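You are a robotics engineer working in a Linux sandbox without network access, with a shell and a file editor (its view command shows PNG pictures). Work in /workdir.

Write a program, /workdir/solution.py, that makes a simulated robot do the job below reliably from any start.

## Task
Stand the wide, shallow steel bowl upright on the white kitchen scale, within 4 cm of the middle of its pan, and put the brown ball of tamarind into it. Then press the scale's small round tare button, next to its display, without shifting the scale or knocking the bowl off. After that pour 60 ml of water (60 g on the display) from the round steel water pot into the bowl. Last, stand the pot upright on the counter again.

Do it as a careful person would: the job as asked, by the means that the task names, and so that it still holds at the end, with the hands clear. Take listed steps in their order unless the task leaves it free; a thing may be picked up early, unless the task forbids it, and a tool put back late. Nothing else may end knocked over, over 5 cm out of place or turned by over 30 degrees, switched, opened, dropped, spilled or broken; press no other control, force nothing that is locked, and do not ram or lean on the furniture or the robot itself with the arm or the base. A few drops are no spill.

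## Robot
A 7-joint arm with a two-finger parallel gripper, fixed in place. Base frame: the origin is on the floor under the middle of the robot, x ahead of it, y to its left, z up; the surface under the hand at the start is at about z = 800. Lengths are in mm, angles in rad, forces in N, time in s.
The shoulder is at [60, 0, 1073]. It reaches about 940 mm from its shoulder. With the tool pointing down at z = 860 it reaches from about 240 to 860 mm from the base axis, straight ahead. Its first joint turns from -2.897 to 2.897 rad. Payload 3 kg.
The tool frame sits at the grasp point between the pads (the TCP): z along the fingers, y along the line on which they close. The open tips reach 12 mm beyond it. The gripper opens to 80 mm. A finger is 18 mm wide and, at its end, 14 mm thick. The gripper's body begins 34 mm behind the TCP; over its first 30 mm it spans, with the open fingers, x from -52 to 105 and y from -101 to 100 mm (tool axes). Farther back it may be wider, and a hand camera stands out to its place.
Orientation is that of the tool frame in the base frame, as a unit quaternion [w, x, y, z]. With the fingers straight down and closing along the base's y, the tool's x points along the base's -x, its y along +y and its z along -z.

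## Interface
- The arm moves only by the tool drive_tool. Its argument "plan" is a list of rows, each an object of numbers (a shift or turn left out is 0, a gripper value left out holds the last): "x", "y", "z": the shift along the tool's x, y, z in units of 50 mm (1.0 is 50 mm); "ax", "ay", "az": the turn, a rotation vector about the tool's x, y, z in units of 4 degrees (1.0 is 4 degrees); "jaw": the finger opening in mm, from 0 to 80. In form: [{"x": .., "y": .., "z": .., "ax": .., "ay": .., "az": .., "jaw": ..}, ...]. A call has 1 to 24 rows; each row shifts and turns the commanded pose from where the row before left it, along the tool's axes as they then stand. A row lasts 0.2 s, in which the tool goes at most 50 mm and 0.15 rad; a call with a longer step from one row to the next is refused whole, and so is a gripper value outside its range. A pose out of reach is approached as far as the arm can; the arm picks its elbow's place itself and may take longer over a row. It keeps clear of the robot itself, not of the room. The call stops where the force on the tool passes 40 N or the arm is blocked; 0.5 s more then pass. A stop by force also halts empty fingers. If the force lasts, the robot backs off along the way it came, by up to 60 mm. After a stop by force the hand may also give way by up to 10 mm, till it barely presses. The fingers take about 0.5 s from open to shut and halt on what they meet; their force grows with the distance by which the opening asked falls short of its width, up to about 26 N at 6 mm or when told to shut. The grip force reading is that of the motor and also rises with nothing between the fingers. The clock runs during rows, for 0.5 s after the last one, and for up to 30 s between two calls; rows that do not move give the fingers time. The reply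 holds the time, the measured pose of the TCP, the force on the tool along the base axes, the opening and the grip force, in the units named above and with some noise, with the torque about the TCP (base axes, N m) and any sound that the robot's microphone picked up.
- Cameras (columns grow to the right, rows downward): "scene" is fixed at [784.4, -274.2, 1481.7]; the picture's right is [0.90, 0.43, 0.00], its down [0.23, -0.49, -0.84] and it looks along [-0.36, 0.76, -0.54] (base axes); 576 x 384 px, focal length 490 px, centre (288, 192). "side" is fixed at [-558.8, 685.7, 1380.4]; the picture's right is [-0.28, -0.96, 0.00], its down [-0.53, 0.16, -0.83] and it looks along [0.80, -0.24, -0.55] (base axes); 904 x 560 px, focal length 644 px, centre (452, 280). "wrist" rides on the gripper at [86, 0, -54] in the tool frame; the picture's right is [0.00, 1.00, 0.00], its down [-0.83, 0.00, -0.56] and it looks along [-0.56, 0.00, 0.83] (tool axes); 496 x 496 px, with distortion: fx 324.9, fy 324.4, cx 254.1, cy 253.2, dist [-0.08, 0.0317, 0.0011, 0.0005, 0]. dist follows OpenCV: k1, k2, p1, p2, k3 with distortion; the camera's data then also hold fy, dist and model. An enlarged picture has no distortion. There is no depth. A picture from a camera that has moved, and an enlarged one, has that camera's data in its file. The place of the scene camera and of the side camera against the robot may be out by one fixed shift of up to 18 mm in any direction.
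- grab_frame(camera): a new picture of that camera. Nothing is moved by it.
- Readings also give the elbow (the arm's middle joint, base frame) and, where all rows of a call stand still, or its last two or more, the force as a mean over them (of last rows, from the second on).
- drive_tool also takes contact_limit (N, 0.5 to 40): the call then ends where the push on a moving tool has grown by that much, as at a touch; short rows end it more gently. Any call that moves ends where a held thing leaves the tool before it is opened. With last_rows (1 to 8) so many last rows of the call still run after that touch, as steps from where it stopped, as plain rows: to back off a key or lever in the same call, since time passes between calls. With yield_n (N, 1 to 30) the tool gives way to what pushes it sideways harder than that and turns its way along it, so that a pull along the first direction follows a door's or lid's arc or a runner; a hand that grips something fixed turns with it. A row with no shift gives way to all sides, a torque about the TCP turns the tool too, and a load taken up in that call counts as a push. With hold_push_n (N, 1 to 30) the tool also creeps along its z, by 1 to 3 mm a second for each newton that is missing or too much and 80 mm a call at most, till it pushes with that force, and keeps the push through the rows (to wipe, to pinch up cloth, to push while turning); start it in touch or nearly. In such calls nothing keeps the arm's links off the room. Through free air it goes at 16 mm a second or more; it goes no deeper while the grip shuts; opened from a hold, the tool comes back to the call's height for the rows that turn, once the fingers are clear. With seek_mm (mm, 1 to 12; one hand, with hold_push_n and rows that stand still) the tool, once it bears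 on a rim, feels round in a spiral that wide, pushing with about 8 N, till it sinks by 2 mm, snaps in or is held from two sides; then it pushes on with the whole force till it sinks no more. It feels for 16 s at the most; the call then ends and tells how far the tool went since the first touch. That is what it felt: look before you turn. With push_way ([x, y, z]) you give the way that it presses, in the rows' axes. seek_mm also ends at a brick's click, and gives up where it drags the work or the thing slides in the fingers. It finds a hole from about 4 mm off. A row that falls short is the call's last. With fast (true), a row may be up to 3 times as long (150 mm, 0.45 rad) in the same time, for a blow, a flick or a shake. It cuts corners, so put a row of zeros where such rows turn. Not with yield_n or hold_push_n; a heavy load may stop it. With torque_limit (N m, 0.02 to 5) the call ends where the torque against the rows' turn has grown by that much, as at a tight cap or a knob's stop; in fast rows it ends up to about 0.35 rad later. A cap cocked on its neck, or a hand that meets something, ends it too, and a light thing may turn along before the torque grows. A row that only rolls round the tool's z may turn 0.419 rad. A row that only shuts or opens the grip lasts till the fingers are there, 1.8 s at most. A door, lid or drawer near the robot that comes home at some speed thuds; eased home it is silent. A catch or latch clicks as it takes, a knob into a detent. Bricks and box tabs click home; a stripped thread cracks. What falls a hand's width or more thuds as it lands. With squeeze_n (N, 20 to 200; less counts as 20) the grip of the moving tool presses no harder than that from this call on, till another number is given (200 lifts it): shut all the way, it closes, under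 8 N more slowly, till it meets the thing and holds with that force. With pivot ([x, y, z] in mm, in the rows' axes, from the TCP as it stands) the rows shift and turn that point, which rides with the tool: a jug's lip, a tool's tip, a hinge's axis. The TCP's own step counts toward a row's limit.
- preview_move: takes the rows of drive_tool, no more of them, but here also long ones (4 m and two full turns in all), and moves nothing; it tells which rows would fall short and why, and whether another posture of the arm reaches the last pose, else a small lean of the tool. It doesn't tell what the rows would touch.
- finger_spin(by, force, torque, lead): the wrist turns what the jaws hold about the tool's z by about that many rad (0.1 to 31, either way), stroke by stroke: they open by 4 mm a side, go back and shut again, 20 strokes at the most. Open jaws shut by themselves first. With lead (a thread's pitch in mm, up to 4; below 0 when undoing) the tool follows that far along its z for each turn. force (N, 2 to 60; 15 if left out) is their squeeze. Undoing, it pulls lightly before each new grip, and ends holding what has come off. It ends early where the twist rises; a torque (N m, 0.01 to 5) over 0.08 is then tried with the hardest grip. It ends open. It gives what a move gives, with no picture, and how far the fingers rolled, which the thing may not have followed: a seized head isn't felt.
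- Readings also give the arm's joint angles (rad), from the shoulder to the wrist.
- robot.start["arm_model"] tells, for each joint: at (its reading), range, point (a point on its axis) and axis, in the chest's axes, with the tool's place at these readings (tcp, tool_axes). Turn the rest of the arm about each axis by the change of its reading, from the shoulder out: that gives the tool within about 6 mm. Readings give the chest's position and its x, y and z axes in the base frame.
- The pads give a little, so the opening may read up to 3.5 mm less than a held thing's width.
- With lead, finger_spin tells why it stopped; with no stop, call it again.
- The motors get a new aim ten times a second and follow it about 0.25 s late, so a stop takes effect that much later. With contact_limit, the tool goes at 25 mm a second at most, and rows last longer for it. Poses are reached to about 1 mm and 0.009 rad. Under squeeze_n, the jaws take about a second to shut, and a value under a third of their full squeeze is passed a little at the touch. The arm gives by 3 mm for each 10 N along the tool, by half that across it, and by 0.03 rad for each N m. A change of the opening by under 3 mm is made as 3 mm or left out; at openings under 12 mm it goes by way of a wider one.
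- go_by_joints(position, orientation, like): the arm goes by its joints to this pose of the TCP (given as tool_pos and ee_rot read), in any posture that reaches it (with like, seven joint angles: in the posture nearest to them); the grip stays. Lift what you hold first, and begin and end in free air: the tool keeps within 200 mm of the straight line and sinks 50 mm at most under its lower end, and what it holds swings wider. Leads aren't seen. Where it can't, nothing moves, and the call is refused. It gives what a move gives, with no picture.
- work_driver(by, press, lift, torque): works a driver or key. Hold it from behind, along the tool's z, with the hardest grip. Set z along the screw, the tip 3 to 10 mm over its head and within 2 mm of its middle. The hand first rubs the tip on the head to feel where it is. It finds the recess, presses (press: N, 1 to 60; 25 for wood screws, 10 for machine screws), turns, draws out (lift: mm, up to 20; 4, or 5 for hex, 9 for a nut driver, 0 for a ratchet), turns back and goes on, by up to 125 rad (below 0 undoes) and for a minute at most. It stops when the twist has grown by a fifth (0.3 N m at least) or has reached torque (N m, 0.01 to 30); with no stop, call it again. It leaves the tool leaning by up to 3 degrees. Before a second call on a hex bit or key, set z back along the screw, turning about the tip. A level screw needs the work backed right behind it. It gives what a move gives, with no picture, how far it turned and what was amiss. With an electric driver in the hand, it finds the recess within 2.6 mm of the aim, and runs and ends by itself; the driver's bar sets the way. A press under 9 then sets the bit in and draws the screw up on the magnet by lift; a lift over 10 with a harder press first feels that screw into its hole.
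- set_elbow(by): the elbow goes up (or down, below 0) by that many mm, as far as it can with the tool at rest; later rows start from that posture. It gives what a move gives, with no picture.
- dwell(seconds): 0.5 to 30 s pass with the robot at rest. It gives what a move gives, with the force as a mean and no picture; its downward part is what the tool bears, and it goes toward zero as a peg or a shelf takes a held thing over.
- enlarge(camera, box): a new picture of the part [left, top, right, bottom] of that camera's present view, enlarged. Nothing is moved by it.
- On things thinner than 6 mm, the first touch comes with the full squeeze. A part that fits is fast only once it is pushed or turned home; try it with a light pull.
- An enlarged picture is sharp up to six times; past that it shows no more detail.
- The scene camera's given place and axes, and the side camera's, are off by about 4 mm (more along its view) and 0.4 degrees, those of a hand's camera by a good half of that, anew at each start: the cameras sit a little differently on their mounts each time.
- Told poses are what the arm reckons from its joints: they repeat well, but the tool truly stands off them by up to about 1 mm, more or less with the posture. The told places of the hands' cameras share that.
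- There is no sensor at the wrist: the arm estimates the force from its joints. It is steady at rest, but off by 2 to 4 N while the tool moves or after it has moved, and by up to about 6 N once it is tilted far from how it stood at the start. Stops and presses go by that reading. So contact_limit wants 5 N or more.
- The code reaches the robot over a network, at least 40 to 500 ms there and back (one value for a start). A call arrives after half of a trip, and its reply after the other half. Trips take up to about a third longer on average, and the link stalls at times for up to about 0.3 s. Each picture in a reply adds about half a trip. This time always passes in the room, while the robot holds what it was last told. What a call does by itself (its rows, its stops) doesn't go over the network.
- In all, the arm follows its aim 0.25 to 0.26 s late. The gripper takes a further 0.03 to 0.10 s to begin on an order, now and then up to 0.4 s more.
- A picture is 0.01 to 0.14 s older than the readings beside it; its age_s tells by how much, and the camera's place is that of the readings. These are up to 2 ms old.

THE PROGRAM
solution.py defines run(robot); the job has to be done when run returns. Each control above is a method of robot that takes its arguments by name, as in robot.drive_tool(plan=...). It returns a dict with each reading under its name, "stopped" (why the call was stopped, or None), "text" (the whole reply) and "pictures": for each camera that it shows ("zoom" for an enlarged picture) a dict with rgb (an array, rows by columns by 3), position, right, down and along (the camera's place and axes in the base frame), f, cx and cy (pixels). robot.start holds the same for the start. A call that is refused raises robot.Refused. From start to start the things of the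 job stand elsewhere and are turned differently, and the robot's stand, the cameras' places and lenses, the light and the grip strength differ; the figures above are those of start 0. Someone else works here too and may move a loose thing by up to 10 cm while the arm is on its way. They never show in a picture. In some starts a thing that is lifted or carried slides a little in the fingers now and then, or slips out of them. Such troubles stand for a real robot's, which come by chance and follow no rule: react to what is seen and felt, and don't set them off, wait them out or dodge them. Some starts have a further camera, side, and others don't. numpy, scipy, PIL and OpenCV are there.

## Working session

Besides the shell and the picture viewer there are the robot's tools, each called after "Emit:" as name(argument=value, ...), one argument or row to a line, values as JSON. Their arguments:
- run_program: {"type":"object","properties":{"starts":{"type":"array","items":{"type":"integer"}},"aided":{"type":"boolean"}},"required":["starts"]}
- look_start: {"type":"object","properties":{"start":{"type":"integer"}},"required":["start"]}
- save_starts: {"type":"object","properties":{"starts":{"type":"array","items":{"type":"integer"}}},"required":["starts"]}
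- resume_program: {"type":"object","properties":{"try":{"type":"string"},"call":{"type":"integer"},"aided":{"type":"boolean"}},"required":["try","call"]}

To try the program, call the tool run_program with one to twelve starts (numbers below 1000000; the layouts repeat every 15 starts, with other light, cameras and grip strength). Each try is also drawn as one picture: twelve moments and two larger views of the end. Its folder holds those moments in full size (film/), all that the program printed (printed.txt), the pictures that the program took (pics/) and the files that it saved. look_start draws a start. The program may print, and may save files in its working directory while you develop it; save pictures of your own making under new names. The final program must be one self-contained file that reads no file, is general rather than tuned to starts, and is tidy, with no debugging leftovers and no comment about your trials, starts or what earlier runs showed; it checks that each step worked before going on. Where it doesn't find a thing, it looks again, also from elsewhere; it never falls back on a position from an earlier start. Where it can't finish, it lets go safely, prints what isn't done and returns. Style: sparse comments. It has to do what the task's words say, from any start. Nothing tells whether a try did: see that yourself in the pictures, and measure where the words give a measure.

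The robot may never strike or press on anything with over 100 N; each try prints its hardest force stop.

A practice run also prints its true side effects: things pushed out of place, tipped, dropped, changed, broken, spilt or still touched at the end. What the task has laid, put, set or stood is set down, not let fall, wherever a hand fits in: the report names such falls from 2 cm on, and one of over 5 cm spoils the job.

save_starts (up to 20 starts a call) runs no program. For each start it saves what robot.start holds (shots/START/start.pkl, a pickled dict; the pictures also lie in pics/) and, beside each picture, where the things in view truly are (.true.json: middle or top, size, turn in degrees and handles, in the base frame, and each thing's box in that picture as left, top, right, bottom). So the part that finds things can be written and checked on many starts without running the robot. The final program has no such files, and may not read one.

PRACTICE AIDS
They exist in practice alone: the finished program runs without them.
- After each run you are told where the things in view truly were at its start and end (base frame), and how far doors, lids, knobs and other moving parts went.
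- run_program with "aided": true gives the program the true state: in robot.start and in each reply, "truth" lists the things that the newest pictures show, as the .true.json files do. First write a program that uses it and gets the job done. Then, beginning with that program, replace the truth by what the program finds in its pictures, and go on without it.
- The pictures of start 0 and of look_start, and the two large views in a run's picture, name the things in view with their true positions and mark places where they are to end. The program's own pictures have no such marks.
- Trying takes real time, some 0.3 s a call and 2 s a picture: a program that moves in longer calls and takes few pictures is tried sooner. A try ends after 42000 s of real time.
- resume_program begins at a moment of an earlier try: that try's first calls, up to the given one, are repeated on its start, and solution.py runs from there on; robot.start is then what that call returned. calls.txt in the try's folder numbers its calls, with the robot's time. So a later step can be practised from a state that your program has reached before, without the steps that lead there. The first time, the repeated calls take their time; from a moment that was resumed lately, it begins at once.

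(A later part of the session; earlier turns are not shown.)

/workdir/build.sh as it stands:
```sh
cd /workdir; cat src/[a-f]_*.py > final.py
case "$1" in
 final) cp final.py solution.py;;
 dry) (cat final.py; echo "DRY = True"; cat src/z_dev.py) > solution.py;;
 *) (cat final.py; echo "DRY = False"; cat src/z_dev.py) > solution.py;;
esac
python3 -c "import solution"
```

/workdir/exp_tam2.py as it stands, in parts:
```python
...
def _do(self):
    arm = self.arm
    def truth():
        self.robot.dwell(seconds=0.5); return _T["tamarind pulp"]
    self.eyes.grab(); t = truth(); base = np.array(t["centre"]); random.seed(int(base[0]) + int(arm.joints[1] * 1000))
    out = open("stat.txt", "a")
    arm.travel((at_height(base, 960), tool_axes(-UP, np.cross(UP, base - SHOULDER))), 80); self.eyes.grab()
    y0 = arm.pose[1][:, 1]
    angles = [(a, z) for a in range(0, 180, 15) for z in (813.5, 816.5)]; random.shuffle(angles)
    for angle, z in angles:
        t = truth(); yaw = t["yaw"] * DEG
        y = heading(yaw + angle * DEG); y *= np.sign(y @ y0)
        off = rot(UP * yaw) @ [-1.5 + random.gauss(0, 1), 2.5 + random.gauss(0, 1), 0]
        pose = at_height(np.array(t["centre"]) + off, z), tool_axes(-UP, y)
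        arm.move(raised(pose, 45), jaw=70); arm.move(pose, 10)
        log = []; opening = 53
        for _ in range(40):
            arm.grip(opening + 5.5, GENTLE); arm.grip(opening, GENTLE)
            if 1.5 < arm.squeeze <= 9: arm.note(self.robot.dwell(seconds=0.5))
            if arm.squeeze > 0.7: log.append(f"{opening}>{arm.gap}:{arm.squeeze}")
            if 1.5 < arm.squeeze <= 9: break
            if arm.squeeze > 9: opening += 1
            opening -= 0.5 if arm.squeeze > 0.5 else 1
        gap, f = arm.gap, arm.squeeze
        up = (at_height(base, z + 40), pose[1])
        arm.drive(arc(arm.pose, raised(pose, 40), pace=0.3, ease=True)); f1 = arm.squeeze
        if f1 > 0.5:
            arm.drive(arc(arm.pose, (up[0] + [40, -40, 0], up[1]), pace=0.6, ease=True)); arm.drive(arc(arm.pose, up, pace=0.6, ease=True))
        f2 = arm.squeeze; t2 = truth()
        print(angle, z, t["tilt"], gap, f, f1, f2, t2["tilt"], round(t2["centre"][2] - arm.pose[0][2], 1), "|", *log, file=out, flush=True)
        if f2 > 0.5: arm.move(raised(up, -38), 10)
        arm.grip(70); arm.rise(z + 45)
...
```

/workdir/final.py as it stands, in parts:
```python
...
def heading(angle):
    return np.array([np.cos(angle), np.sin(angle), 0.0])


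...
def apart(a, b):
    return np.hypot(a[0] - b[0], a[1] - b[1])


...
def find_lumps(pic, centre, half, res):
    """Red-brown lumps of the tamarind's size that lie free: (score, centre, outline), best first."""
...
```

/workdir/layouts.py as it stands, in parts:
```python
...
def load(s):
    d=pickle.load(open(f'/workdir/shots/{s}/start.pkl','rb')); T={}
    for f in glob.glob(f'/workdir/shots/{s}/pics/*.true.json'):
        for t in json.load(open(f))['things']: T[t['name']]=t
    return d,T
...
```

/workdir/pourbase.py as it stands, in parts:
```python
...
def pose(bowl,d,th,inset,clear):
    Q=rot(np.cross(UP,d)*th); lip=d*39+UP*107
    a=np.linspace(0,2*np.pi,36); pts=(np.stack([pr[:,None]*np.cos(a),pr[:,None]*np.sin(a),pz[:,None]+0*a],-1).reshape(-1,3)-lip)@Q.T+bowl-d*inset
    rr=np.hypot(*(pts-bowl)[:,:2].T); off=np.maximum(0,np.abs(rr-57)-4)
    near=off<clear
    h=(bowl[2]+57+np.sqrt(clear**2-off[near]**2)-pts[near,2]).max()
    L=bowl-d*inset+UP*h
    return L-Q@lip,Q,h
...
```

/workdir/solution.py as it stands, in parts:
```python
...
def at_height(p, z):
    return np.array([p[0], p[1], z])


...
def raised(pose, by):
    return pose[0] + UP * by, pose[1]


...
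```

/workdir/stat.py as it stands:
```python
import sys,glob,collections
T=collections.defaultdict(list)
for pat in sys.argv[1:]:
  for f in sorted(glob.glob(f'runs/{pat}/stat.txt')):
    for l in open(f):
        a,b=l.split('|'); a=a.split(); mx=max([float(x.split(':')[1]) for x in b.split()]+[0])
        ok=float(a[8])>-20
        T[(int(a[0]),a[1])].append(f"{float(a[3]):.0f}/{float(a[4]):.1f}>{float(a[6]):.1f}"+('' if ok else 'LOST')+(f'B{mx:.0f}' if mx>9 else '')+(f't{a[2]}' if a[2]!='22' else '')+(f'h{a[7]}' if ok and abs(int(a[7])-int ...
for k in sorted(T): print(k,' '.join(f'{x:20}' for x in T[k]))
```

```bash
cd /workdir; python3 - <<'E'
import re,glob
for d in sorted(glob.glob('runs/031_*'))+sorted(glob.glob('runs/030_*')):
    seq=[];t0=0
    for l in open(d+'/log.txt'):
        m=re.match(r'\s*(\S+)\s+#\d+ drive (\d+) \[.*?\] gap (\S+) (\S+)(?: ask (\S+))?',l)
        if m:
            t=float(m.group(1))
            if m.group(5): seq.append((float(m.group(5)),float(m.group(3)),float(m.group(4)),'left' in l,t-t0))
            t0=t
    print(d)
    for i,s in enumerate(seq):
        if s[2]>9:
            print('   ',' '.join(f"{a}>{g}:{f}"+'!'*l+f"({dt:.1f})" for a,g,f,l,dt in seq[i-6:i+5:2]))
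E
```

```text
runs/031_start109
    47.0>47.5:0.0(1.0) 46.0>46.4:0.1(1.0) 45.0>45.4:0.1(0.8) 44.0>41.9:16.0!(1.1) 44.5>41.9:15.6(1.2) 45.0>45.1:1.1(1.0)
    46.0>46.4:0.1(1.0) 45.0>45.4:0.1(0.8) 44.0>41.9:16.0!(1.1) 44.5>41.9:15.6(1.2) 45.0>45.1:1.1(1.0) 44.5>44.7:1.0(1.0)
    44.0>44.3:0.0(1.0) 43.0>43.3:0.0(1.1) 42.0>42.2:0.0(1.0) 41.0>38.7:17.2!(1.1) 41.5>41.9:0.5(5.6) 40.5>38.7:18.0!(1.4)
    42.0>42.2:0.0(1.0) 41.0>38.7:17.2!(1.1) 41.5>41.9:0.5(5.6) 40.5>38.7:18.0!(1.4) 41.0>41.5:1.7(0.8) 40.5>41.3:1.8(1.0)
    44.0>44.3:0.1(1.2) 43.0>43.3:0.1(1.0) 42.0>42.4:0.1(0.8) 41.0>38.6:16.3!(1.1) 41.5>41.9:1.1(1.0) 41.0>41.5:1.0(1.1)
    41.5>41.9:1.1(1.0) 41.0>41.5:1.0(1.1) 40.5>41.3:2.0(0.8) 40.0>38.4:17.4!(1.5) 40.5>41.3:1.3(1.0) 40.0>38.4:17.6!(1.8)
    40.5>41.3:2.0(0.8) 40.0>38.4:17.4!(1.5) 40.5>41.3:1.3(1.0) 40.0>38.4:17.6!(1.8) 40.5>41.3:2.5(1.0) 40.0>40.8:5.2(0.8)
    70.0>70.1:0.1(1.0) 53.0>53.0:0.0(1.0) 52.0>52.3:0.4(1.0) 51.0>48.5:15.2!(1.1) 51.5>51.7:1.2(1.0) 51.0>51.6:1.5(0.8)
runs/031_start116
    50.0>50.0:0.0(1.0) 49.0>49.1:1.0(1.1) 48.5>48.4:0.9(1.0) 48.0>44.8:24.1(0.9) 48.5>48.4:0.6(1.0) 48.0>48.4:0.1(1.0)
    45.0>45.4:0.0(1.0) 44.0>44.5:0.0(0.8) 43.0>43.4:0.2(1.0) 42.0>40.0:27.6(0.8) 42.5>42.5:0.3(1.1) 41.5>41.8:1.4(0.8)
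    40.5>40.7:0.0(2.4) 39.5>39.8:0.5(0.8) 38.5>38.7:0.4(1.5) 37.5>34.6:24.3!(1.2) 38.0>37.1:5.5(0.8) 58.5>61.0:0.0(1.0)
    48.0>48.1:0.0(1.1) 47.0>47.0:0.0(1.0) 46.0>46.3:0.3(0.9) 45.0>42.7:26.4(0.8) 45.5>45.5:0.1(1.1) 44.5>43.6:4.5(0.8)
runs/031_start117
    50.0>49.8:0.1(1.0) 49.0>48.8:0.6(1.0) 48.5>49.8:0.1(0.9) 47.5>46.6:34.8(1.0) 48.0>49.6:0.0(0.9) 47.0>48.8:0.0(1.0)
    51.0>50.2:1.6(1.5) 50.5>52.2:0.2(1.0) 49.5>51.2:0.1(0.9) 48.5>45.0:26.7!(1.2) 49.0>49.2:0.6(1.0) 48.5>50.2:0.1(0.8)
    47.0>48.8:0.2(1.0) 46.0>46.2:1.4(1.0) 45.5>47.2:0.0(1.0) 44.5>40.8:26.0!(1.2) 45.0>46.4:0.1(1.0) 44.0>41.8:30.4(0.8)
    45.5>47.2:0.0(1.0) 44.5>40.8:26.0!(1.2) 45.0>46.4:0.1(1.0) 44.0>41.8:30.4(0.8) 44.5>44.8:0.5(5.6) 43.5>43.6:1.7(1.6)
    41.0>41.2:0.4(0.9) 40.0>40.2:0.4(0.8) 39.0>36.8:5.3!(1.2) 38.0>34.8:27.4!(1.1) 38.5>40.0:0.1(1.0) 37.5>39.2:0.1(1.0)
    49.0>49.2:0.2(1.1) 48.0>48.2:0.4(1.0) 47.0>47.2:0.1(1.0) 46.0>42.6:25.3(0.8) 46.5>45.8:2.4(1.5) 58.5>58.8:0.1(1.1)
runs/031_start119
    43.0>43.3:0.2(1.0) 42.0>42.5:0.6(5.6) 41.5>41.7:1.4(0.8) 41.0>38.6:19.8!(1.1) 41.5>41.3:0.0(0.8) 40.5>40.6:0.9(1.0)
    51.0>51.5:0.2(1.0) 50.0>49.9:0.2(1.5) 49.0>49.5:1.1(1.0) 48.5>45.6:19.0!(1.1) 49.0>49.1:1.2(0.8) 48.5>49.1:2.3(1.0)
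    41.0>41.0:0.5(0.8) 40.0>40.2:0.0(1.0) 39.0>39.4:0.9(1.7) 38.5>36.3:19.6!(1.2) 39.0>37.4:22.5(0.8) 39.5>39.8:0.3(5.6)
    40.0>40.2:0.0(1.0) 39.0>39.4:0.9(1.7) 38.5>36.3:19.6!(1.2) 39.0>37.4:22.5(0.8) 39.5>39.8:0.3(5.6) 38.5>35.9:19.6!(1.3)
    38.5>36.3:19.6!(1.2) 39.0>37.4:22.5(0.8) 39.5>39.8:0.3(5.6) 38.5>35.9:19.6!(1.3) 39.0>38.2:4.2(0.9) 58.5>58.1:0.0(1.0)
    49.0>49.1:0.6(1.0) 48.5>49.1:0.1(1.0) 47.5>48.0:0.1(1.7) 46.5>44.1:19.4!(1.2) 47.0>47.2:1.4(1.0) 46.5>46.8:2.0(1.0)
    43.0>43.3:0.0(1.0) 42.0>42.1:0.1(1.0) 41.0>41.3:0.1(0.8) 40.0>37.4:19.6!(1.1) 40.5>40.6:1.0(0.8) 40.0>40.2:2.2(0.9)
    46.0>46.0:0.1(1.0) 45.0>44.9:0.3(1.3) 44.0>44.1:0.5(1.0) 43.0>40.6:19.8(1.2) 43.5>43.7:0.8(1.0) 43.0>43.3:1.8(1.0)
runs/030_start104
    42.5>42.9:0.0(0.8) 42.0>42.2:0.5(0.8) 41.5>41.4:0.8(0.8) 41.0>38.1:16.6!(1.1) 41.5>41.4:0.0(0.8) 41.0>41.4:0.7(0.8)
runs/030_start110
    49.0>49.1:0.2(1.1) 48.5>48.5:1.4(1.3) 48.0>48.4:0.9(2.3) 47.5>45.0:23.0!(1.5) 48.0>48.4:1.2(1.2) 59.4>59.2:0.3(1.3)
runs/030_start111
runs/030_start120
```

```bash
cd /workdir; python3 - <<'E'
import re,glob,pickle,numpy as np,sys
sys.path.insert(0,'.')
import final as F
for d in sorted(glob.glob('runs/030_*')):
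    L=open(d+'/log.txt').read().split('\n'); last=None
    for i,l in enumerate(L):
        m=re.search(r'spot tamarind (p\d+_wrist) True',l)
        if m: last=m.group(1)
        m=re.search(r'drive (\d+) \[(.*?)\] gap (\S+) (\S+) ask',l)
        if m: pos=np.array(m.group(2).split(),float); g=m.group(3),m.group(4)
        if 'RESULT' in l:
            pic=pickle.load(open(f'{d}/{last}.pkl','rb')); t=pic['truth']['tamarind pulp']; yaw=t['yaw']
            r=np.array(pic['right']); a=(np.degrees(np.arctan2(r[1],r[0]))-yaw)%180
            z=0.83*np.array(pic['along'])-0.56*np.array(pic['down']); x=np.cross(r,z)
            off=pos-np.array(t['centre']); u=F.heading(np.radians(yaw+a+90))
            print(d[-3:],'ang %3.0f'%a,'lean %2.0f'%np.degrees(np.arccos(-z[2]/np.linalg.norm(z))),'side %5.1f'%(off@u),'z',pos[2],'tilt',t['tilt'],g,l.split()[-2:])
E
```

```text
104 ang  59 lean  0 side   6.0 z 815.7 tilt 22 ('41.4', '3.7') ['True', '913']
104 ang  55 lean  0 side   5.5 z 815.8 tilt 22 ('41.4', '2.3') ['True', '914']
104 ang  52 lean  0 side   6.3 z 816.9 tilt 22 ('41.4', '2.0') ['True', '915']
104 ang  70 lean  0 side   5.8 z 816.8 tilt 22 ('44.0', '1.9') ['True', '913']
104 ang  70 lean  0 side   4.0 z 816.5 tilt 26 ('42.2', '2.3') ['False', '851']
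104 ang  60 lean  0 side   4.4 z 817.0 tilt 26 ('41.1', '2.4') ['True', '913']
104 ang  47 lean  0 side   5.9 z 816.1 tilt 26 ('39.2', '3.6') ['False', '911']
104 ang  59 lean  0 side   4.7 z 816.7 tilt 26 ('40.3', '2.0') ['True', '913']
104 ang  71 lean  0 side   5.2 z 816.5 tilt 26 ('42.5', '4.3') ['True', '912']
110 ang 162 lean 22 side  -2.4 z 819.5 tilt 22 ('48.4', '2.3') ['True', '916']
110 ang 170 lean 22 side  -2.9 z 818.8 tilt 22 ('49.1', '3.0') ['True', '915']
110 ang 159 lean 22 side  -2.9 z 818.2 tilt 22 ('48.4', '1.2') ['True', '916']
110 ang 158 lean 22 side  -2.5 z 819.2 tilt 26 ('47.0', '1.9') ['True', '915']
110 ang 162 lean 22 side  -2.5 z 819.1 tilt 26 ('47.5', '2.1') ['True', '914']
110 ang 159 lean 22 side  -2.8 z 818.9 tilt 26 ('47.0', '2.1') ['True', '915']
110 ang 146 lean 22 side  -3.2 z 819.0 tilt 26 ('49.7', '2.2') ['False', '838']
110 ang 104 lean 22 side  -1.5 z 818.9 tilt 22 ('49.6', '1.7') ['True', '916']
110 ang 160 lean 22 side  -2.8 z 817.6 tilt 26 ('47.4', '1.9') ['True', '914']
111 ang  45 lean  0 side   4.2 z 815.9 tilt 22 ('42.0', '2.1') ['False', '911']
111 ang  45 lean  0 side   3.4 z 816.2 tilt 26 ('40.1', '4.8') ['True', '914']
111 ang  22 lean  0 side   3.0 z 816.4 tilt 26 ('41.2', '3.6') ['False', '912']
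111 ang  32 lean  0 side   4.4 z 816.7 tilt 26 ('41.1', '1.8') ['False', '849']
111 ang  35 lean  0 side   5.2 z 816.0 tilt 22 ('42.4', '1.6') ['False', '911']
111 ang  34 lean  0 side   4.2 z 815.6 tilt 22 ('41.4', '3.9') ['False', '909']
120 ang  22 lean  0 side   1.3 z 816.7 tilt 22 ('41.9', '3.2') ['False', '912']
120 ang  15 lean  1 side   0.4 z 817.1 tilt 26 ('42.8', '3.4') ['False', '911']
120 ang  23 lean  1 side   2.0 z 816.6 tilt 26 ('41.5', '3.6') ['True', '913']
120 ang  35 lean  0 side   1.5 z 816.8 tilt 26 ('40.3', '3.9') ['False', '912']
120 ang  35 lean  0 side   2.4 z 816.9 tilt 26 ('40.3', '5.4') ['False', '911']
120 ang  37 lean  0 side   2.3 z 816.7 tilt 26 ('39.7', '4.4') ['False', '911']
120 ang  26 lean  1 side   1.9 z 816.9 tilt 26 ('38.8', '4.8') ['True', '913']
120 ang  56 lean  1 side   2.1 z 816.3 tilt 26 ('39.4', '5.6') ['True', '913']
120 ang  73 lean  0 side   2.6 z 816.8 tilt 26 ('41.9', '5.2') ['True', '913']
```

```bash
cd /workdir
python3 - <<'E'
s=open('exp_tam2.py').read()
s=s.replace("for z in (813.5, 816.5)]","for z in (814.0,)] + [(a, 814.0) for a in range(15, 90, 15)]")
s=s.replace("opening = 53","opening = float(np.interp(angle, range(0, 181, 15), (47, 44, 41, 41, 42, 44, 46, 49, 51, 51, 49, 48, 47))) + 2.5 + random.random()")
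s=s.replace("range(40)","range(60)").replace("1.5 < arm.squeeze","0.9 < arm.squeeze").replace("opening -= 0.5 if arm.squeeze > 0.5 else 1","opening -= 0.4").replace("{opening}>","{opening:.1f}>")
s=s.replace("up = (at_height(base, z + 40), pose[1])","up = (at_height(base, z + 60), pose[1])").replace("raised(pose, 40), pace=0.3","raised(pose, 60), pace=0.4").replace("raised(up, -38)","raised(up, -58)")
s=s.replace("if f1 > 0.5","if f1 > 0.3").replace("if f2 > 0.5","if f2 > 0.3").replace("up[0] + [40, -40, 0]","up[0] + [80, -80, 30]")
open('exp_tam2.py','w').write(s)
E
sh build.sh dry; cat exp_tam2.py >> solution.py
```

```text
(no output)
```

Emit:
run_program(
  starts=[131,132,134,139,117],
  aided=true,
)

```text
start 131: the program ran to its end; ended at 698 s after 450 calls; force stops 0; side effects: none; picture: runs/032_start131/film.png
truly, at the start (base frame, mm): steel small bowl middle [356.0, 279.0, 829.0], turned 20.0 degrees; kitchen scale pan top [565.0, 212.0, 818.0], turned -45.0 degrees; tamarind pulp middle [414.0, 661.0, 812.0], turned -86.0 degrees; kitchen scale tare button middle [530.0, 99.0, 819.0], slid to -0.0 (shut 0.0, open 2.0); steel water pot middle [870.0, 59.0, 854.0], turned 31.0 degrees; granite counter top [594.0, 241.0, 800.0], turned -45.0 degrees; kitchen scale middle [552.0, 199.0, 809.0], turned -45.0 degrees
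truly, at the end (base frame, mm): steel small bowl middle [356.0, 279.0, 829.0], turned 20.0 degrees; kitchen scale pan top [565.0, 212.0, 818.0], turned -45.0 degrees; tamarind pulp middle [416.0, 664.0, 812.0], turned -108.0 degrees; kitchen scale tare button middle [530.0, 99.0, 819.0], slid to -0.0 (shut 0.0, open 2.0); steel water pot middle [870.0, 59.0, 854.0], turned 31.0 degrees; kitchen scale middle [552.0, 199.0, 809.0], turned -45.0 degrees; plastic basket middle [700.0, 799.0, 860.0], turned -45.0 degrees; steel tumbler middle [701.0, 800.0, 904.0], turned 9.0 degrees; draining basket middle [509.0, 1004.0, 865.0], turned -45.0 degrees; steel tumbler middle [828.0, 673.0, 868.0], turned 46.0 degrees; tumbler basket middle [827.0, 672.0, 855.0], turned -45.0 degrees
truly, parts that move: kitchen scale tare button slides from 0 (shut) to 2 (open) mm: -0 at the start, -0 to -0 on the way, -0 at the end; purifier switch turns from 0 (shut) to 30 (open) degrees: 0 at the start, 0 to 0 on the way, 0 at the end; purifier tap turns from 0 (shut) to 90 (open) degrees: 0 at the start, 0 to 0 on the way, 0 at the end; sink tap turns from 0 (shut) to 90 (open) degrees: 0 at the start, 0 to 0 on the way, 0 at the end

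start 132: the program ran to its end; ended at 560 s after 443 calls; force stops 0; side effects: none; picture: runs/032_start132/film.png
truly, at the start (base frame, mm): steel small bowl middle [110.0, 590.0, 829.0], turned -60.0 degrees; kitchen scale pan top [335.0, 531.0, 818.0], turned -32.0 degrees; tamarind pulp middle [314.0, 730.0, 812.0], turned 153.0 degrees; kitchen scale tare button middle [327.0, 414.0, 819.0], slid to -0.0 (shut 0.0, open 2.0); steel water pot middle [487.0, 361.0, 854.0], turned 43.0 degrees; granite counter top [382.0, 523.0, 800.0], turned -45.0 degrees; kitchen scale middle [325.0, 516.0, 809.0], turned -32.0 degrees
truly, at the end (base frame, mm): steel small bowl middle [110.0, 590.0, 829.0], turned -60.0 degrees; kitchen scale pan top [335.0, 531.0, 818.0], turned -32.0 degrees; tamarind pulp middle [311.0, 728.0, 812.0], turned 126.0 degrees; kitchen scale tare button middle [327.0, 414.0, 819.0], slid to -0.0 (shut 0.0, open 2.0); steel water pot middle [487.0, 361.0, 854.0], turned 43.0 degrees; granite counter top [382.0, 523.0, 800.0], turned -45.0 degrees; kitchen scale middle [325.0, 516.0, 809.0], turned -32.0 degrees; sink side top drawer middle [220.0, 510.0, 614.0], slid to 0.0 (shut 0.0, open 368.0); steel tumbler middle [616.0, 956.0, 868.0], turned 46.0 degrees; tumbler basket middle [615.0, 955.0, 855.0], turned -45.0 degrees; plastic basket middle [488.0, 1082.0, 860.0], turned -45.0 degrees; steel tumbler middle [489.0, 1082.0, 904.0], turned 8.0 degrees; garlic middle [561.0, 420.0, 816.0], turned -45.0 degrees
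truly, parts that move: kitchen scale tare button slides from 0 (shut) to 2 (open) mm: -0 at the start, -0 to -0 on the way, -0 at the end; purifier switch turns from 0 (shut) to 30 (open) degrees: 0 at the start, 0 to 0 on the way, 0 at the end; sink side top drawer slides from 0 (shut) to 368 (open) mm: 0 at the start, 0 to 0 on the way, 0 at the end

start 134: the program ran to its end; ended at 600 s after 462 calls; force stops 0; side effects: tamarind ball broken; picture: runs/032_start134/film.png
truly, at the start (base frame, mm): steel small bowl middle [107.0, 541.0, 829.0], turned -27.0 degrees; kitchen scale pan top [403.0, 418.0, 818.0], turned -69.0 degrees; tamarind pulp middle [253.0, 694.0, 812.0], turned 121.0 degrees; kitchen scale tare button middle [327.0, 328.0, 819.0], slid to -0.0 (shut 0.0, open 2.0); steel water pot middle [595.0, 175.0, 854.0], turned 70.0 degrees; granite counter top [417.0, 488.0, 800.0], turned -45.0 degrees; kitchen scale middle [387.0, 411.0, 809.0], turned -69.0 degrees
truly, at the end (base frame, mm): steel small bowl middle [107.0, 541.0, 829.0], turned -27.0 degrees; kitchen scale pan top [403.0, 418.0, 818.0], turned -69.0 degrees; tamarind pulp middle [260.0, 688.0, 812.0], turned 115.0 degrees; kitchen scale tare button middle [327.0, 328.0, 819.0], slid to -0.0 (shut 0.0, open 2.0); steel water pot middle [595.0, 175.0, 854.0], turned 70.0 degrees; granite counter top [417.0, 488.0, 800.0], turned -45.0 degrees; kitchen scale middle [387.0, 411.0, 809.0], turned -69.0 degrees; plastic basket middle [523.0, 1047.0, 860.0], turned -45.0 degrees; steel tumbler middle [524.0, 1047.0, 904.0], turned 9.0 degrees
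truly, parts that move: kitchen scale tare button slides from 0 (shut) to 2 (open) mm: -0 at the start, -0 to -0 on the way, -0 at the end

start 139: the program ran to its end; ended at 679 s after 564 calls; force stops 0; side effects: none; picture: runs/032_start139/film.png
truly, at the start (base frame, mm): steel small bowl middle [133.0, 599.0, 829.0], turned -67.0 degrees; kitchen scale pan top [338.0, 498.0, 818.0], turned -12.0 degrees; tamarind pulp middle [283.0, 743.0, 812.0], turned 61.0 degrees; kitchen scale tare button middle [369.0, 384.0, 819.0], slid to -0.0 (shut 0.0, open 2.0); steel water pot middle [476.0, 26.0, 854.0], turned -80.0 degrees; granite counter top [382.0, 523.0, 800.0], turned -45.0 degrees; kitchen scale middle [334.0, 480.0, 809.0], turned -12.0 degrees; garlic middle [599.0, 419.0, 816.0], turned -45.0 degrees
truly, at the end (base frame, mm): steel small bowl middle [133.0, 599.0, 829.0], turned -67.0 degrees; kitchen scale pan top [338.0, 498.0, 818.0], turned -12.0 degrees; tamarind pulp middle [283.0, 739.0, 812.0], turned 46.0 degrees; kitchen scale tare button middle [369.0, 384.0, 819.0], slid to -0.0 (shut 0.0, open 2.0); steel water pot middle [476.0, 26.0, 854.0], turned -80.0 degrees; granite counter top [382.0, 523.0, 800.0], turned -45.0 degrees; kitchen scale middle [334.0, 480.0, 809.0], turned -12.0 degrees; sink side top drawer middle [220.0, 510.0, 614.0], slid to 0.0 (shut 0.0, open 368.0); steel tumbler middle [616.0, 956.0, 868.0], turned 46.0 degrees; tumbler basket middle [615.0, 955.0, 855.0], turned -45.0 degrees; plastic basket middle [487.0, 1082.0, 860.0], turned -45.0 degrees; steel tumbler middle [489.0, 1082.0, 904.0], turned 9.0 degrees
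truly, parts that move: kitchen scale tare button slides from 0 (shut) to 2 (open) mm: -0 at the start, -0 to -0 on the way, -0 at the end; sink side top drawer slides from 0 (shut) to 368 (open) mm: 0 at the start, 0 to 0 on the way, 0 at the end

start 117: the program ran to its end; ended at 813 s after 627 calls; force stops 0; side effects: tamarind ball broken; picture: runs/032_start117/film.png
truly, at the start (base frame, mm): steel small bowl middle [110.0, 590.0, 829.0], turned -60.0 degrees; kitchen scale pan top [335.0, 532.0, 818.0], turned -32.0 degrees; tamarind pulp middle [314.0, 730.0, 812.0], turned 153.0 degrees; kitchen scale tare button middle [327.0, 414.0, 819.0], slid to -0.0 (shut 0.0, open 2.0); steel water pot middle [487.0, 361.0, 854.0], turned 43.0 degrees; granite counter top [382.0, 523.0, 800.0], turned -45.0 degrees; kitchen scale middle [325.0, 516.0, 809.0], turned -32.0 degrees; garlic middle [561.0, 420.0, 816.0], turned -45.0 degrees
truly, at the end (base frame, mm): steel small bowl middle [110.0, 590.0, 829.0], turned -60.0 degrees; kitchen scale pan top [335.0, 532.0, 818.0], turned -32.0 degrees; tamarind pulp middle [315.0, 732.0, 812.0], turned 117.0 degrees; kitchen scale tare button middle [327.0, 414.0, 819.0], slid to -0.0 (shut 0.0, open 2.0); steel water pot middle [487.0, 361.0, 854.0], turned 43.0 degrees; kitchen scale middle [325.0, 516.0, 809.0], turned -32.0 degrees; steel tumbler middle [616.0, 956.0, 868.0], turned 46.0 degrees; tumbler basket middle [615.0, 955.0, 855.0], turned -45.0 degrees; plastic basket middle [487.0, 1082.0, 860.0], turned -45.0 degrees; steel tumbler middle [489.0, 1082.0, 904.0], turned 9.0 degrees; garlic middle [561.0, 420.0, 816.0], turned -45.0 degrees
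truly, parts that move: kitchen scale tare button slides from 0 (shut) to 2 (open) mm: -0 at the start, -0 to -0 on the way, -0 at the end; purifier switch turns from 0 (shut) to 30 (open) degrees: 0 at the start, 0 to 0 on the way, 0 at the end
```

```bash
cd /workdir; python3 stat.py '032_*' | sed 's/t26//g; s/  */ /g'; grep -E ":(9|[1-3][0-9])\.[0-9]( |$)" runs/032_*/stat.txt | cut -c6-200
```

```text
(0, '814.0') 38/2.2>1.8h45 49/1.1>0.1LOST 48/1.4>0.1LOST 46/5.0>5.1 38/1.9>1.1h42 
(15, '814.0') 43/5.3>5.9 38/1.2>0.0LOST 44/3.4>3.3 41/1.1>0.1LOST 46/1.7>2.0 45/1.9>0.0LOST 45/1.4>1.7 45/1.6>1.9 43/4.3>4.4 44/4.7>4.9 
(30, '814.0') 40/4.9>5.4 37/1.2>1.3h33 42/3.2>0.0LOST 37/2.6>2.7h34 42/1.7>0.0LOST 42/1.7>0.1LOST 38/1.2>1.1h34 42/3.2>3.3t29 38/4.4>4.2B24 38/4.9>4.5 
(45, '814.0') 39/1.6>0.0LOST 40/3.0>3.3 42/1.0>0.1LOST 42/1.1>0.1LOSTB17 41/1.9>1.5 41/1.5>0.1LOST 38/1.9>0.1LOSTB22 42/1.8>2.0t29 38/4.9>4.8 38/5.4>4.9 
(60, '814.0') 40/1.1>1.8B27 38/3.1>2.7B29 42/2.1>0.0LOST 42/1.3>0.1LOST 42/1.1>1.2 42/1.4>1.2 42/1.1>0.1LOST 42/1.2>0.1LOST 40/4.9>4.8 40/4.7>4.6 
(75, '814.0') 45/1.0>0.7 43/2.4>2.5 45/1.1>0.0LOST 44/3.1>3.4 44/3.9>4.1 44/1.1>1.7 45/1.1>0.6 44/1.5>1.8t16 43/4.3>3.9 44/4.2>4.4 
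(90, '814.0') 44/5.8>5.5B24 47/3.5>3.7 47/3.7>3.9 47/2.2>1.7 47/1.5>1.1 
(105, '814.0') 50/1.6>2.0 50/1.5>0.8 51/1.1>1.2 50/2.3>1.9t16 48/3.9>4.2 
(120, '814.0') 51/2.4>1.9 52/1.3>1.1 51/3.7>4.0 51/1.8>1.7 50/3.7>3.5 
(135, '814.0') 49/5.1>5.2 50/2.7>3.2 52/1.5>1.6 50/4.3>3.9 50/3.6>3.9 
(150, '814.0') 47/5.4>5.0 49/1.5>1.2 49/2.3>2.2B17 49/2.3>2.6 48/4.1>4.6 
(165, '814.0') 46/6.2>5.9 48/1.3>1.1B15 47/4.2>4.7 47/2.8>2.4 46/4.7>4.9 
032_start117/stat.txt:90 814.0 26 44.4 5.8 5.6 5.5 25 -0.7 | 46.1>42.2:24.4 45.1>44.4:5.8
032_start117/stat.txt:60 814.0 26 39.6 1.1 1.4 1.8 26 -1.3 | 40.1>36.6:26.7 40.3>39.6:1.1
032_start117/stat.txt:60 814.0 26 37.6 3.1 2.8 2.7 26 -2.0 | 37.7>34.8:28.7 37.9>37.6:3.1
032_start131/stat.txt:45 814.0 22 41.6 1.1 0.1 0.1 26 -62.6 | 41.6>41.6:0.9 41.2>39.5:16.9 41.8>41.6:1.1
032_start131/stat.txt:165 814.0 26 47.6 1.3 1.1 1.1 26 0.0 | 47.4>45.0:15.1 47.6>47.6:1.3
032_start132/stat.txt:150 814.0 26 48.6 2.3 1.6 2.2 26 -1.3 | 48.8>46.2:16.9 48.6>48.8:0.8 48.2>48.6:2.3
032_start134/stat.txt:45 814.0 26 38.4 1.9 0.1 0.1 29 -43.2 | 41.7>41.7:0.8 40.1>35.7:21.9 37.9>38.4:1.9
032_start139/stat.txt:30 814.0 26 38.2 4.4 4.4 4.2 26 -1.5 | 40.5>36.8:23.6 39.1>35.1:23.0 39.7>38.2:4.4
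```

```bash
cd /workdir
python3 - <<'E'
import re,glob,pickle,numpy as np,sys
sys.path.insert(0,'.')
import final as F
rows=[]
for d in sorted(glob.glob('runs/030_*')+glob.glob('runs/026_*')+glob.glob('runs/02[345]_*')):
    for l in open(d+'/log.txt'):
        m=re.search(r'spot tamarind (p\d+_wrist) True',l)
        if not m: continue
        pic=pickle.load(open(f'{d}/{m.group(1)}.pkl','rb')); t=pic['truth']['tamarind pulp']; yaw=t['yaw']; c=np.array(t['centre'])
        ls=[x for x in F.find_lumps(pic,F.at_height(c,815),85,1.0) if F.apart(x[1],c)<25]
        if not ls: continue
        _,mid,o=ls[0]
        A=np.arange(0,180,5); sp=np.array([np.ptp(o@F.heading(np.radians(a+yaw))) for a in A])
        v=np.array(pic['position'])-c; va=(np.degrees(np.arctan2(v[1],v[0]))-yaw)%360; th=np.degrees(np.arctan2(np.hypot(*v[:2]),v[2]))
        u=F.heading(np.radians(yaw+125+90))
        rows.append((va,th,A[sp.argmax()],sp.max(),A[sp.argmin()],sp.min(),(mid-c)@u,np.linalg.norm(v)))
R=np.array(rows); np.set_printoptions(precision=0,suppress=True,linewidth=200)
for far in (1,0):
  print('hover' if far else 'near')
  for a in range(0,360,30):
    r=R[(R[:,0]>=a)&(R[:,0]<a+30)&((R[:,7]>170)==far)]
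    if len(r): print(a,len(r),'obl',r[:,1].mean().round(),'maxdir',np.percentile(r[:,2],[0,50,100]),'max',np.percentile(r[:,3],[0,50,100]),'mindir',np.percentile(r[:,4],[0,50,100]),'min',np.median(r[:,5]).round(),'side',np.percentile(r[:,6],[0,50,100]))
print('harness side',np.array([-1.5,2.5,0])@F.heading(np.radians(215)))
E
```

```text
hover
30 3 obl 23.0 maxdir [135. 135. 135.] max [53. 54. 54.] mindir [40. 40. 40.] min 43.0 side [-1. -1.  2.]
60 10 obl 25.0 maxdir [125. 170. 175.] max [51. 51. 51.] mindir [40. 45. 55.] min 41.0 side [-6. -2.  1.]
90 4 obl 21.0 maxdir [125. 125. 160.] max [50. 54. 54.] mindir [40. 42. 50.] min 42.0 side [-4. -2. -0.]
120 21 obl 22.0 maxdir [120. 165. 175.] max [51. 53. 55.] mindir [40. 55. 65.] min 43.0 side [-4. -1.  1.]
150 12 obl 14.0 maxdir [120. 165. 170.] max [51. 53. 56.] mindir [30. 58. 75.] min 44.0 side [-3.  1.  2.]
180 5 obl 7.0 maxdir [120. 125. 175.] max [52. 52. 54.] mindir [30. 55. 60.] min 45.0 side [-0.  1.  4.]
210 1 obl 11.0 maxdir [125. 125. 125.] max [51. 51. 51.] mindir [50. 50. 50.] min 44.0 side [-1. -1. -1.]
240 3 obl 13.0 maxdir [110. 115. 120.] max [51. 52. 53.] mindir [25. 25. 25.] min 45.0 side [0. 2. 2.]
270 4 obl 20.0 maxdir [115. 118. 125.] max [52. 54. 55.] mindir [30. 30. 30.] min 42.0 side [-3. -1.  1.]
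300 13 obl 23.0 maxdir [115. 125. 130.] max [53. 55. 57.] mindir [30. 35. 50.] min 42.0 side [-2.  1.  3.]
330 6 obl 23.0 maxdir [130. 130. 135.] max [53. 55. 57.] mindir [35. 35. 35.] min 41.0 side [-0. -0.  2.]
near
90 2 obl 33.0 maxdir [155. 162. 170.] max [49. 54. 58.] mindir [45. 48. 50.] min 40.0 side [-1. -1. -1.]
120 24 obl 38.0 maxdir [155. 165. 170.] max [53. 58. 61.] mindir [50. 60. 70.] min 43.0 side [-5. -1.  1.]
150 5 obl 37.0 maxdir [165. 170. 175.] max [53. 60. 61.] mindir [60. 70. 75.] min 44.0 side [-3. -0.  0.]
180 2 obl 22.0 maxdir [  0.  85. 170.] max [51. 53. 55.] mindir [45. 55. 65.] min 47.0 side [1. 2. 3.]
210 1 obl 16.0 maxdir [120. 120. 120.] max [51. 51. 51.] mindir [60. 60. 60.] min 47.0 side [1. 1. 1.]
240 8 obl 16.0 maxdir [110. 112. 125.] max [51. 51. 51.] mindir [25. 30. 55.] min 46.0 side [1. 1. 2.]
270 6 obl 36.0 maxdir [110. 120. 125.] max [54. 57. 60.] mindir [25. 30. 30.] min 42.0 side [-3.  1.  1.]
300 15 obl 37.0 maxdir [115. 130. 135.] max [56. 61. 64.] mindir [30. 35. 40.] min 43.0 side [-2.  0.  1.]
330 1 obl 38.0 maxdir [130. 130. 130.] max [54. 54. 54.] mindir [40. 40. 40.] min 36.0 side [0. 0. 0.]
harness side -0.20521302444412776
```

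```bash
cd /workdir; for s in 119 118 117 116; do grep -A4 "stay ('scale',) True" runs/026_start$s/log.txt | grep drive | tail -4 | cut -c1-260 | sed 's/q \[[^]]*\]//'; echo; done
```

```text
  94.8   #72 drive 6 [328.9 330.5 856.9] gap 0.0 21.3 F [-0.4, -2.3, 0.9]  
  96.1   #73 drive 4 [327.8 329.8 840.9] gap 0.0 21.2 F [-0.3, -1.7, 1.4]  
 100.0   #74 drive 20 [328.5 330.2 833.5] gap 0.4 1.2 F [-2.0, -0.6, 2.1]  STOP stopped in row 17: the force on the tool passed its limit at 40 N (the readings are from after the stop); the commanded pose is now the measur
 101.7   #75 drive 6 [327.2 330.6 943.6] gap 0.0 0.0 F [-1.5, -1.4, -1.1]  

 100.5   #72 drive 6 [338.1 424.2 856.1] gap 0.0 22.5 F [2.4, -0.8, 0.5]  
 101.9   #73 drive 4 [338.7 424.  840.9] gap 0.0 22.8 F [0.9, -0.3, -0.4]  
 106.7   #74 drive 20 [338.7 423.5 833.4] gap 0.0 22.8 F [1.0, -0.2, 1.4]  STOP stopped in row 20: the force on the tool changed by as much as was asked; the commanded pose now lies on the row's line, as far along as the t
 108.6   #75 drive 6 [337.8 422.1 943.2] gap 0.0 22.6 F [0.4, 0.7, -1.7]  

 131.4   #115 drive 6 [328.1 419.5 856. ] gap 0.0 30.8 F [-0.9, 0.4, 1.1]  
 132.8   #116 drive 4 [327.9 419.8 840.8] gap 0.0 30.9 F [0.2, -0.6, 1.9]  
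 137.6   #117 drive 20 [328.3 420.4 833. ] gap 0.0 30.1 F [0.7, 1.4, 3.5]  STOP stopped in row 20: the force on the tool changed by as much as was asked; the commanded pose now lies on the row's line, as far along as the t
 139.4   #118 drive 6 [327.2 420.  943.4] gap 0.0 30.3 F [0.6, -0.5, -0.1]  

 107.6   #91 drive 6 [530.8 103.8 856.2] gap 0.0 28.0 F [1.8, 0.7, -1.8]  
 109.0   #92 drive 4 [530.3 103.4 840.6] gap 0.0 27.9 F [1.2, 0.6, -1.7]  
 113.2   #93 drive 20 [530.6 103.9 833. ] gap 0.0 28.5 F [-0.5, -0.3, 1.9]  STOP stopped in row 18: the force on the tool changed by as much as was asked; the commanded pose now lies on the row's line, as far along as the 
 115.1   #94 drive 6 [529.6 103.2 943.8] gap 0.0 28.0 F [1.3, -1.1, -2.2]  
```

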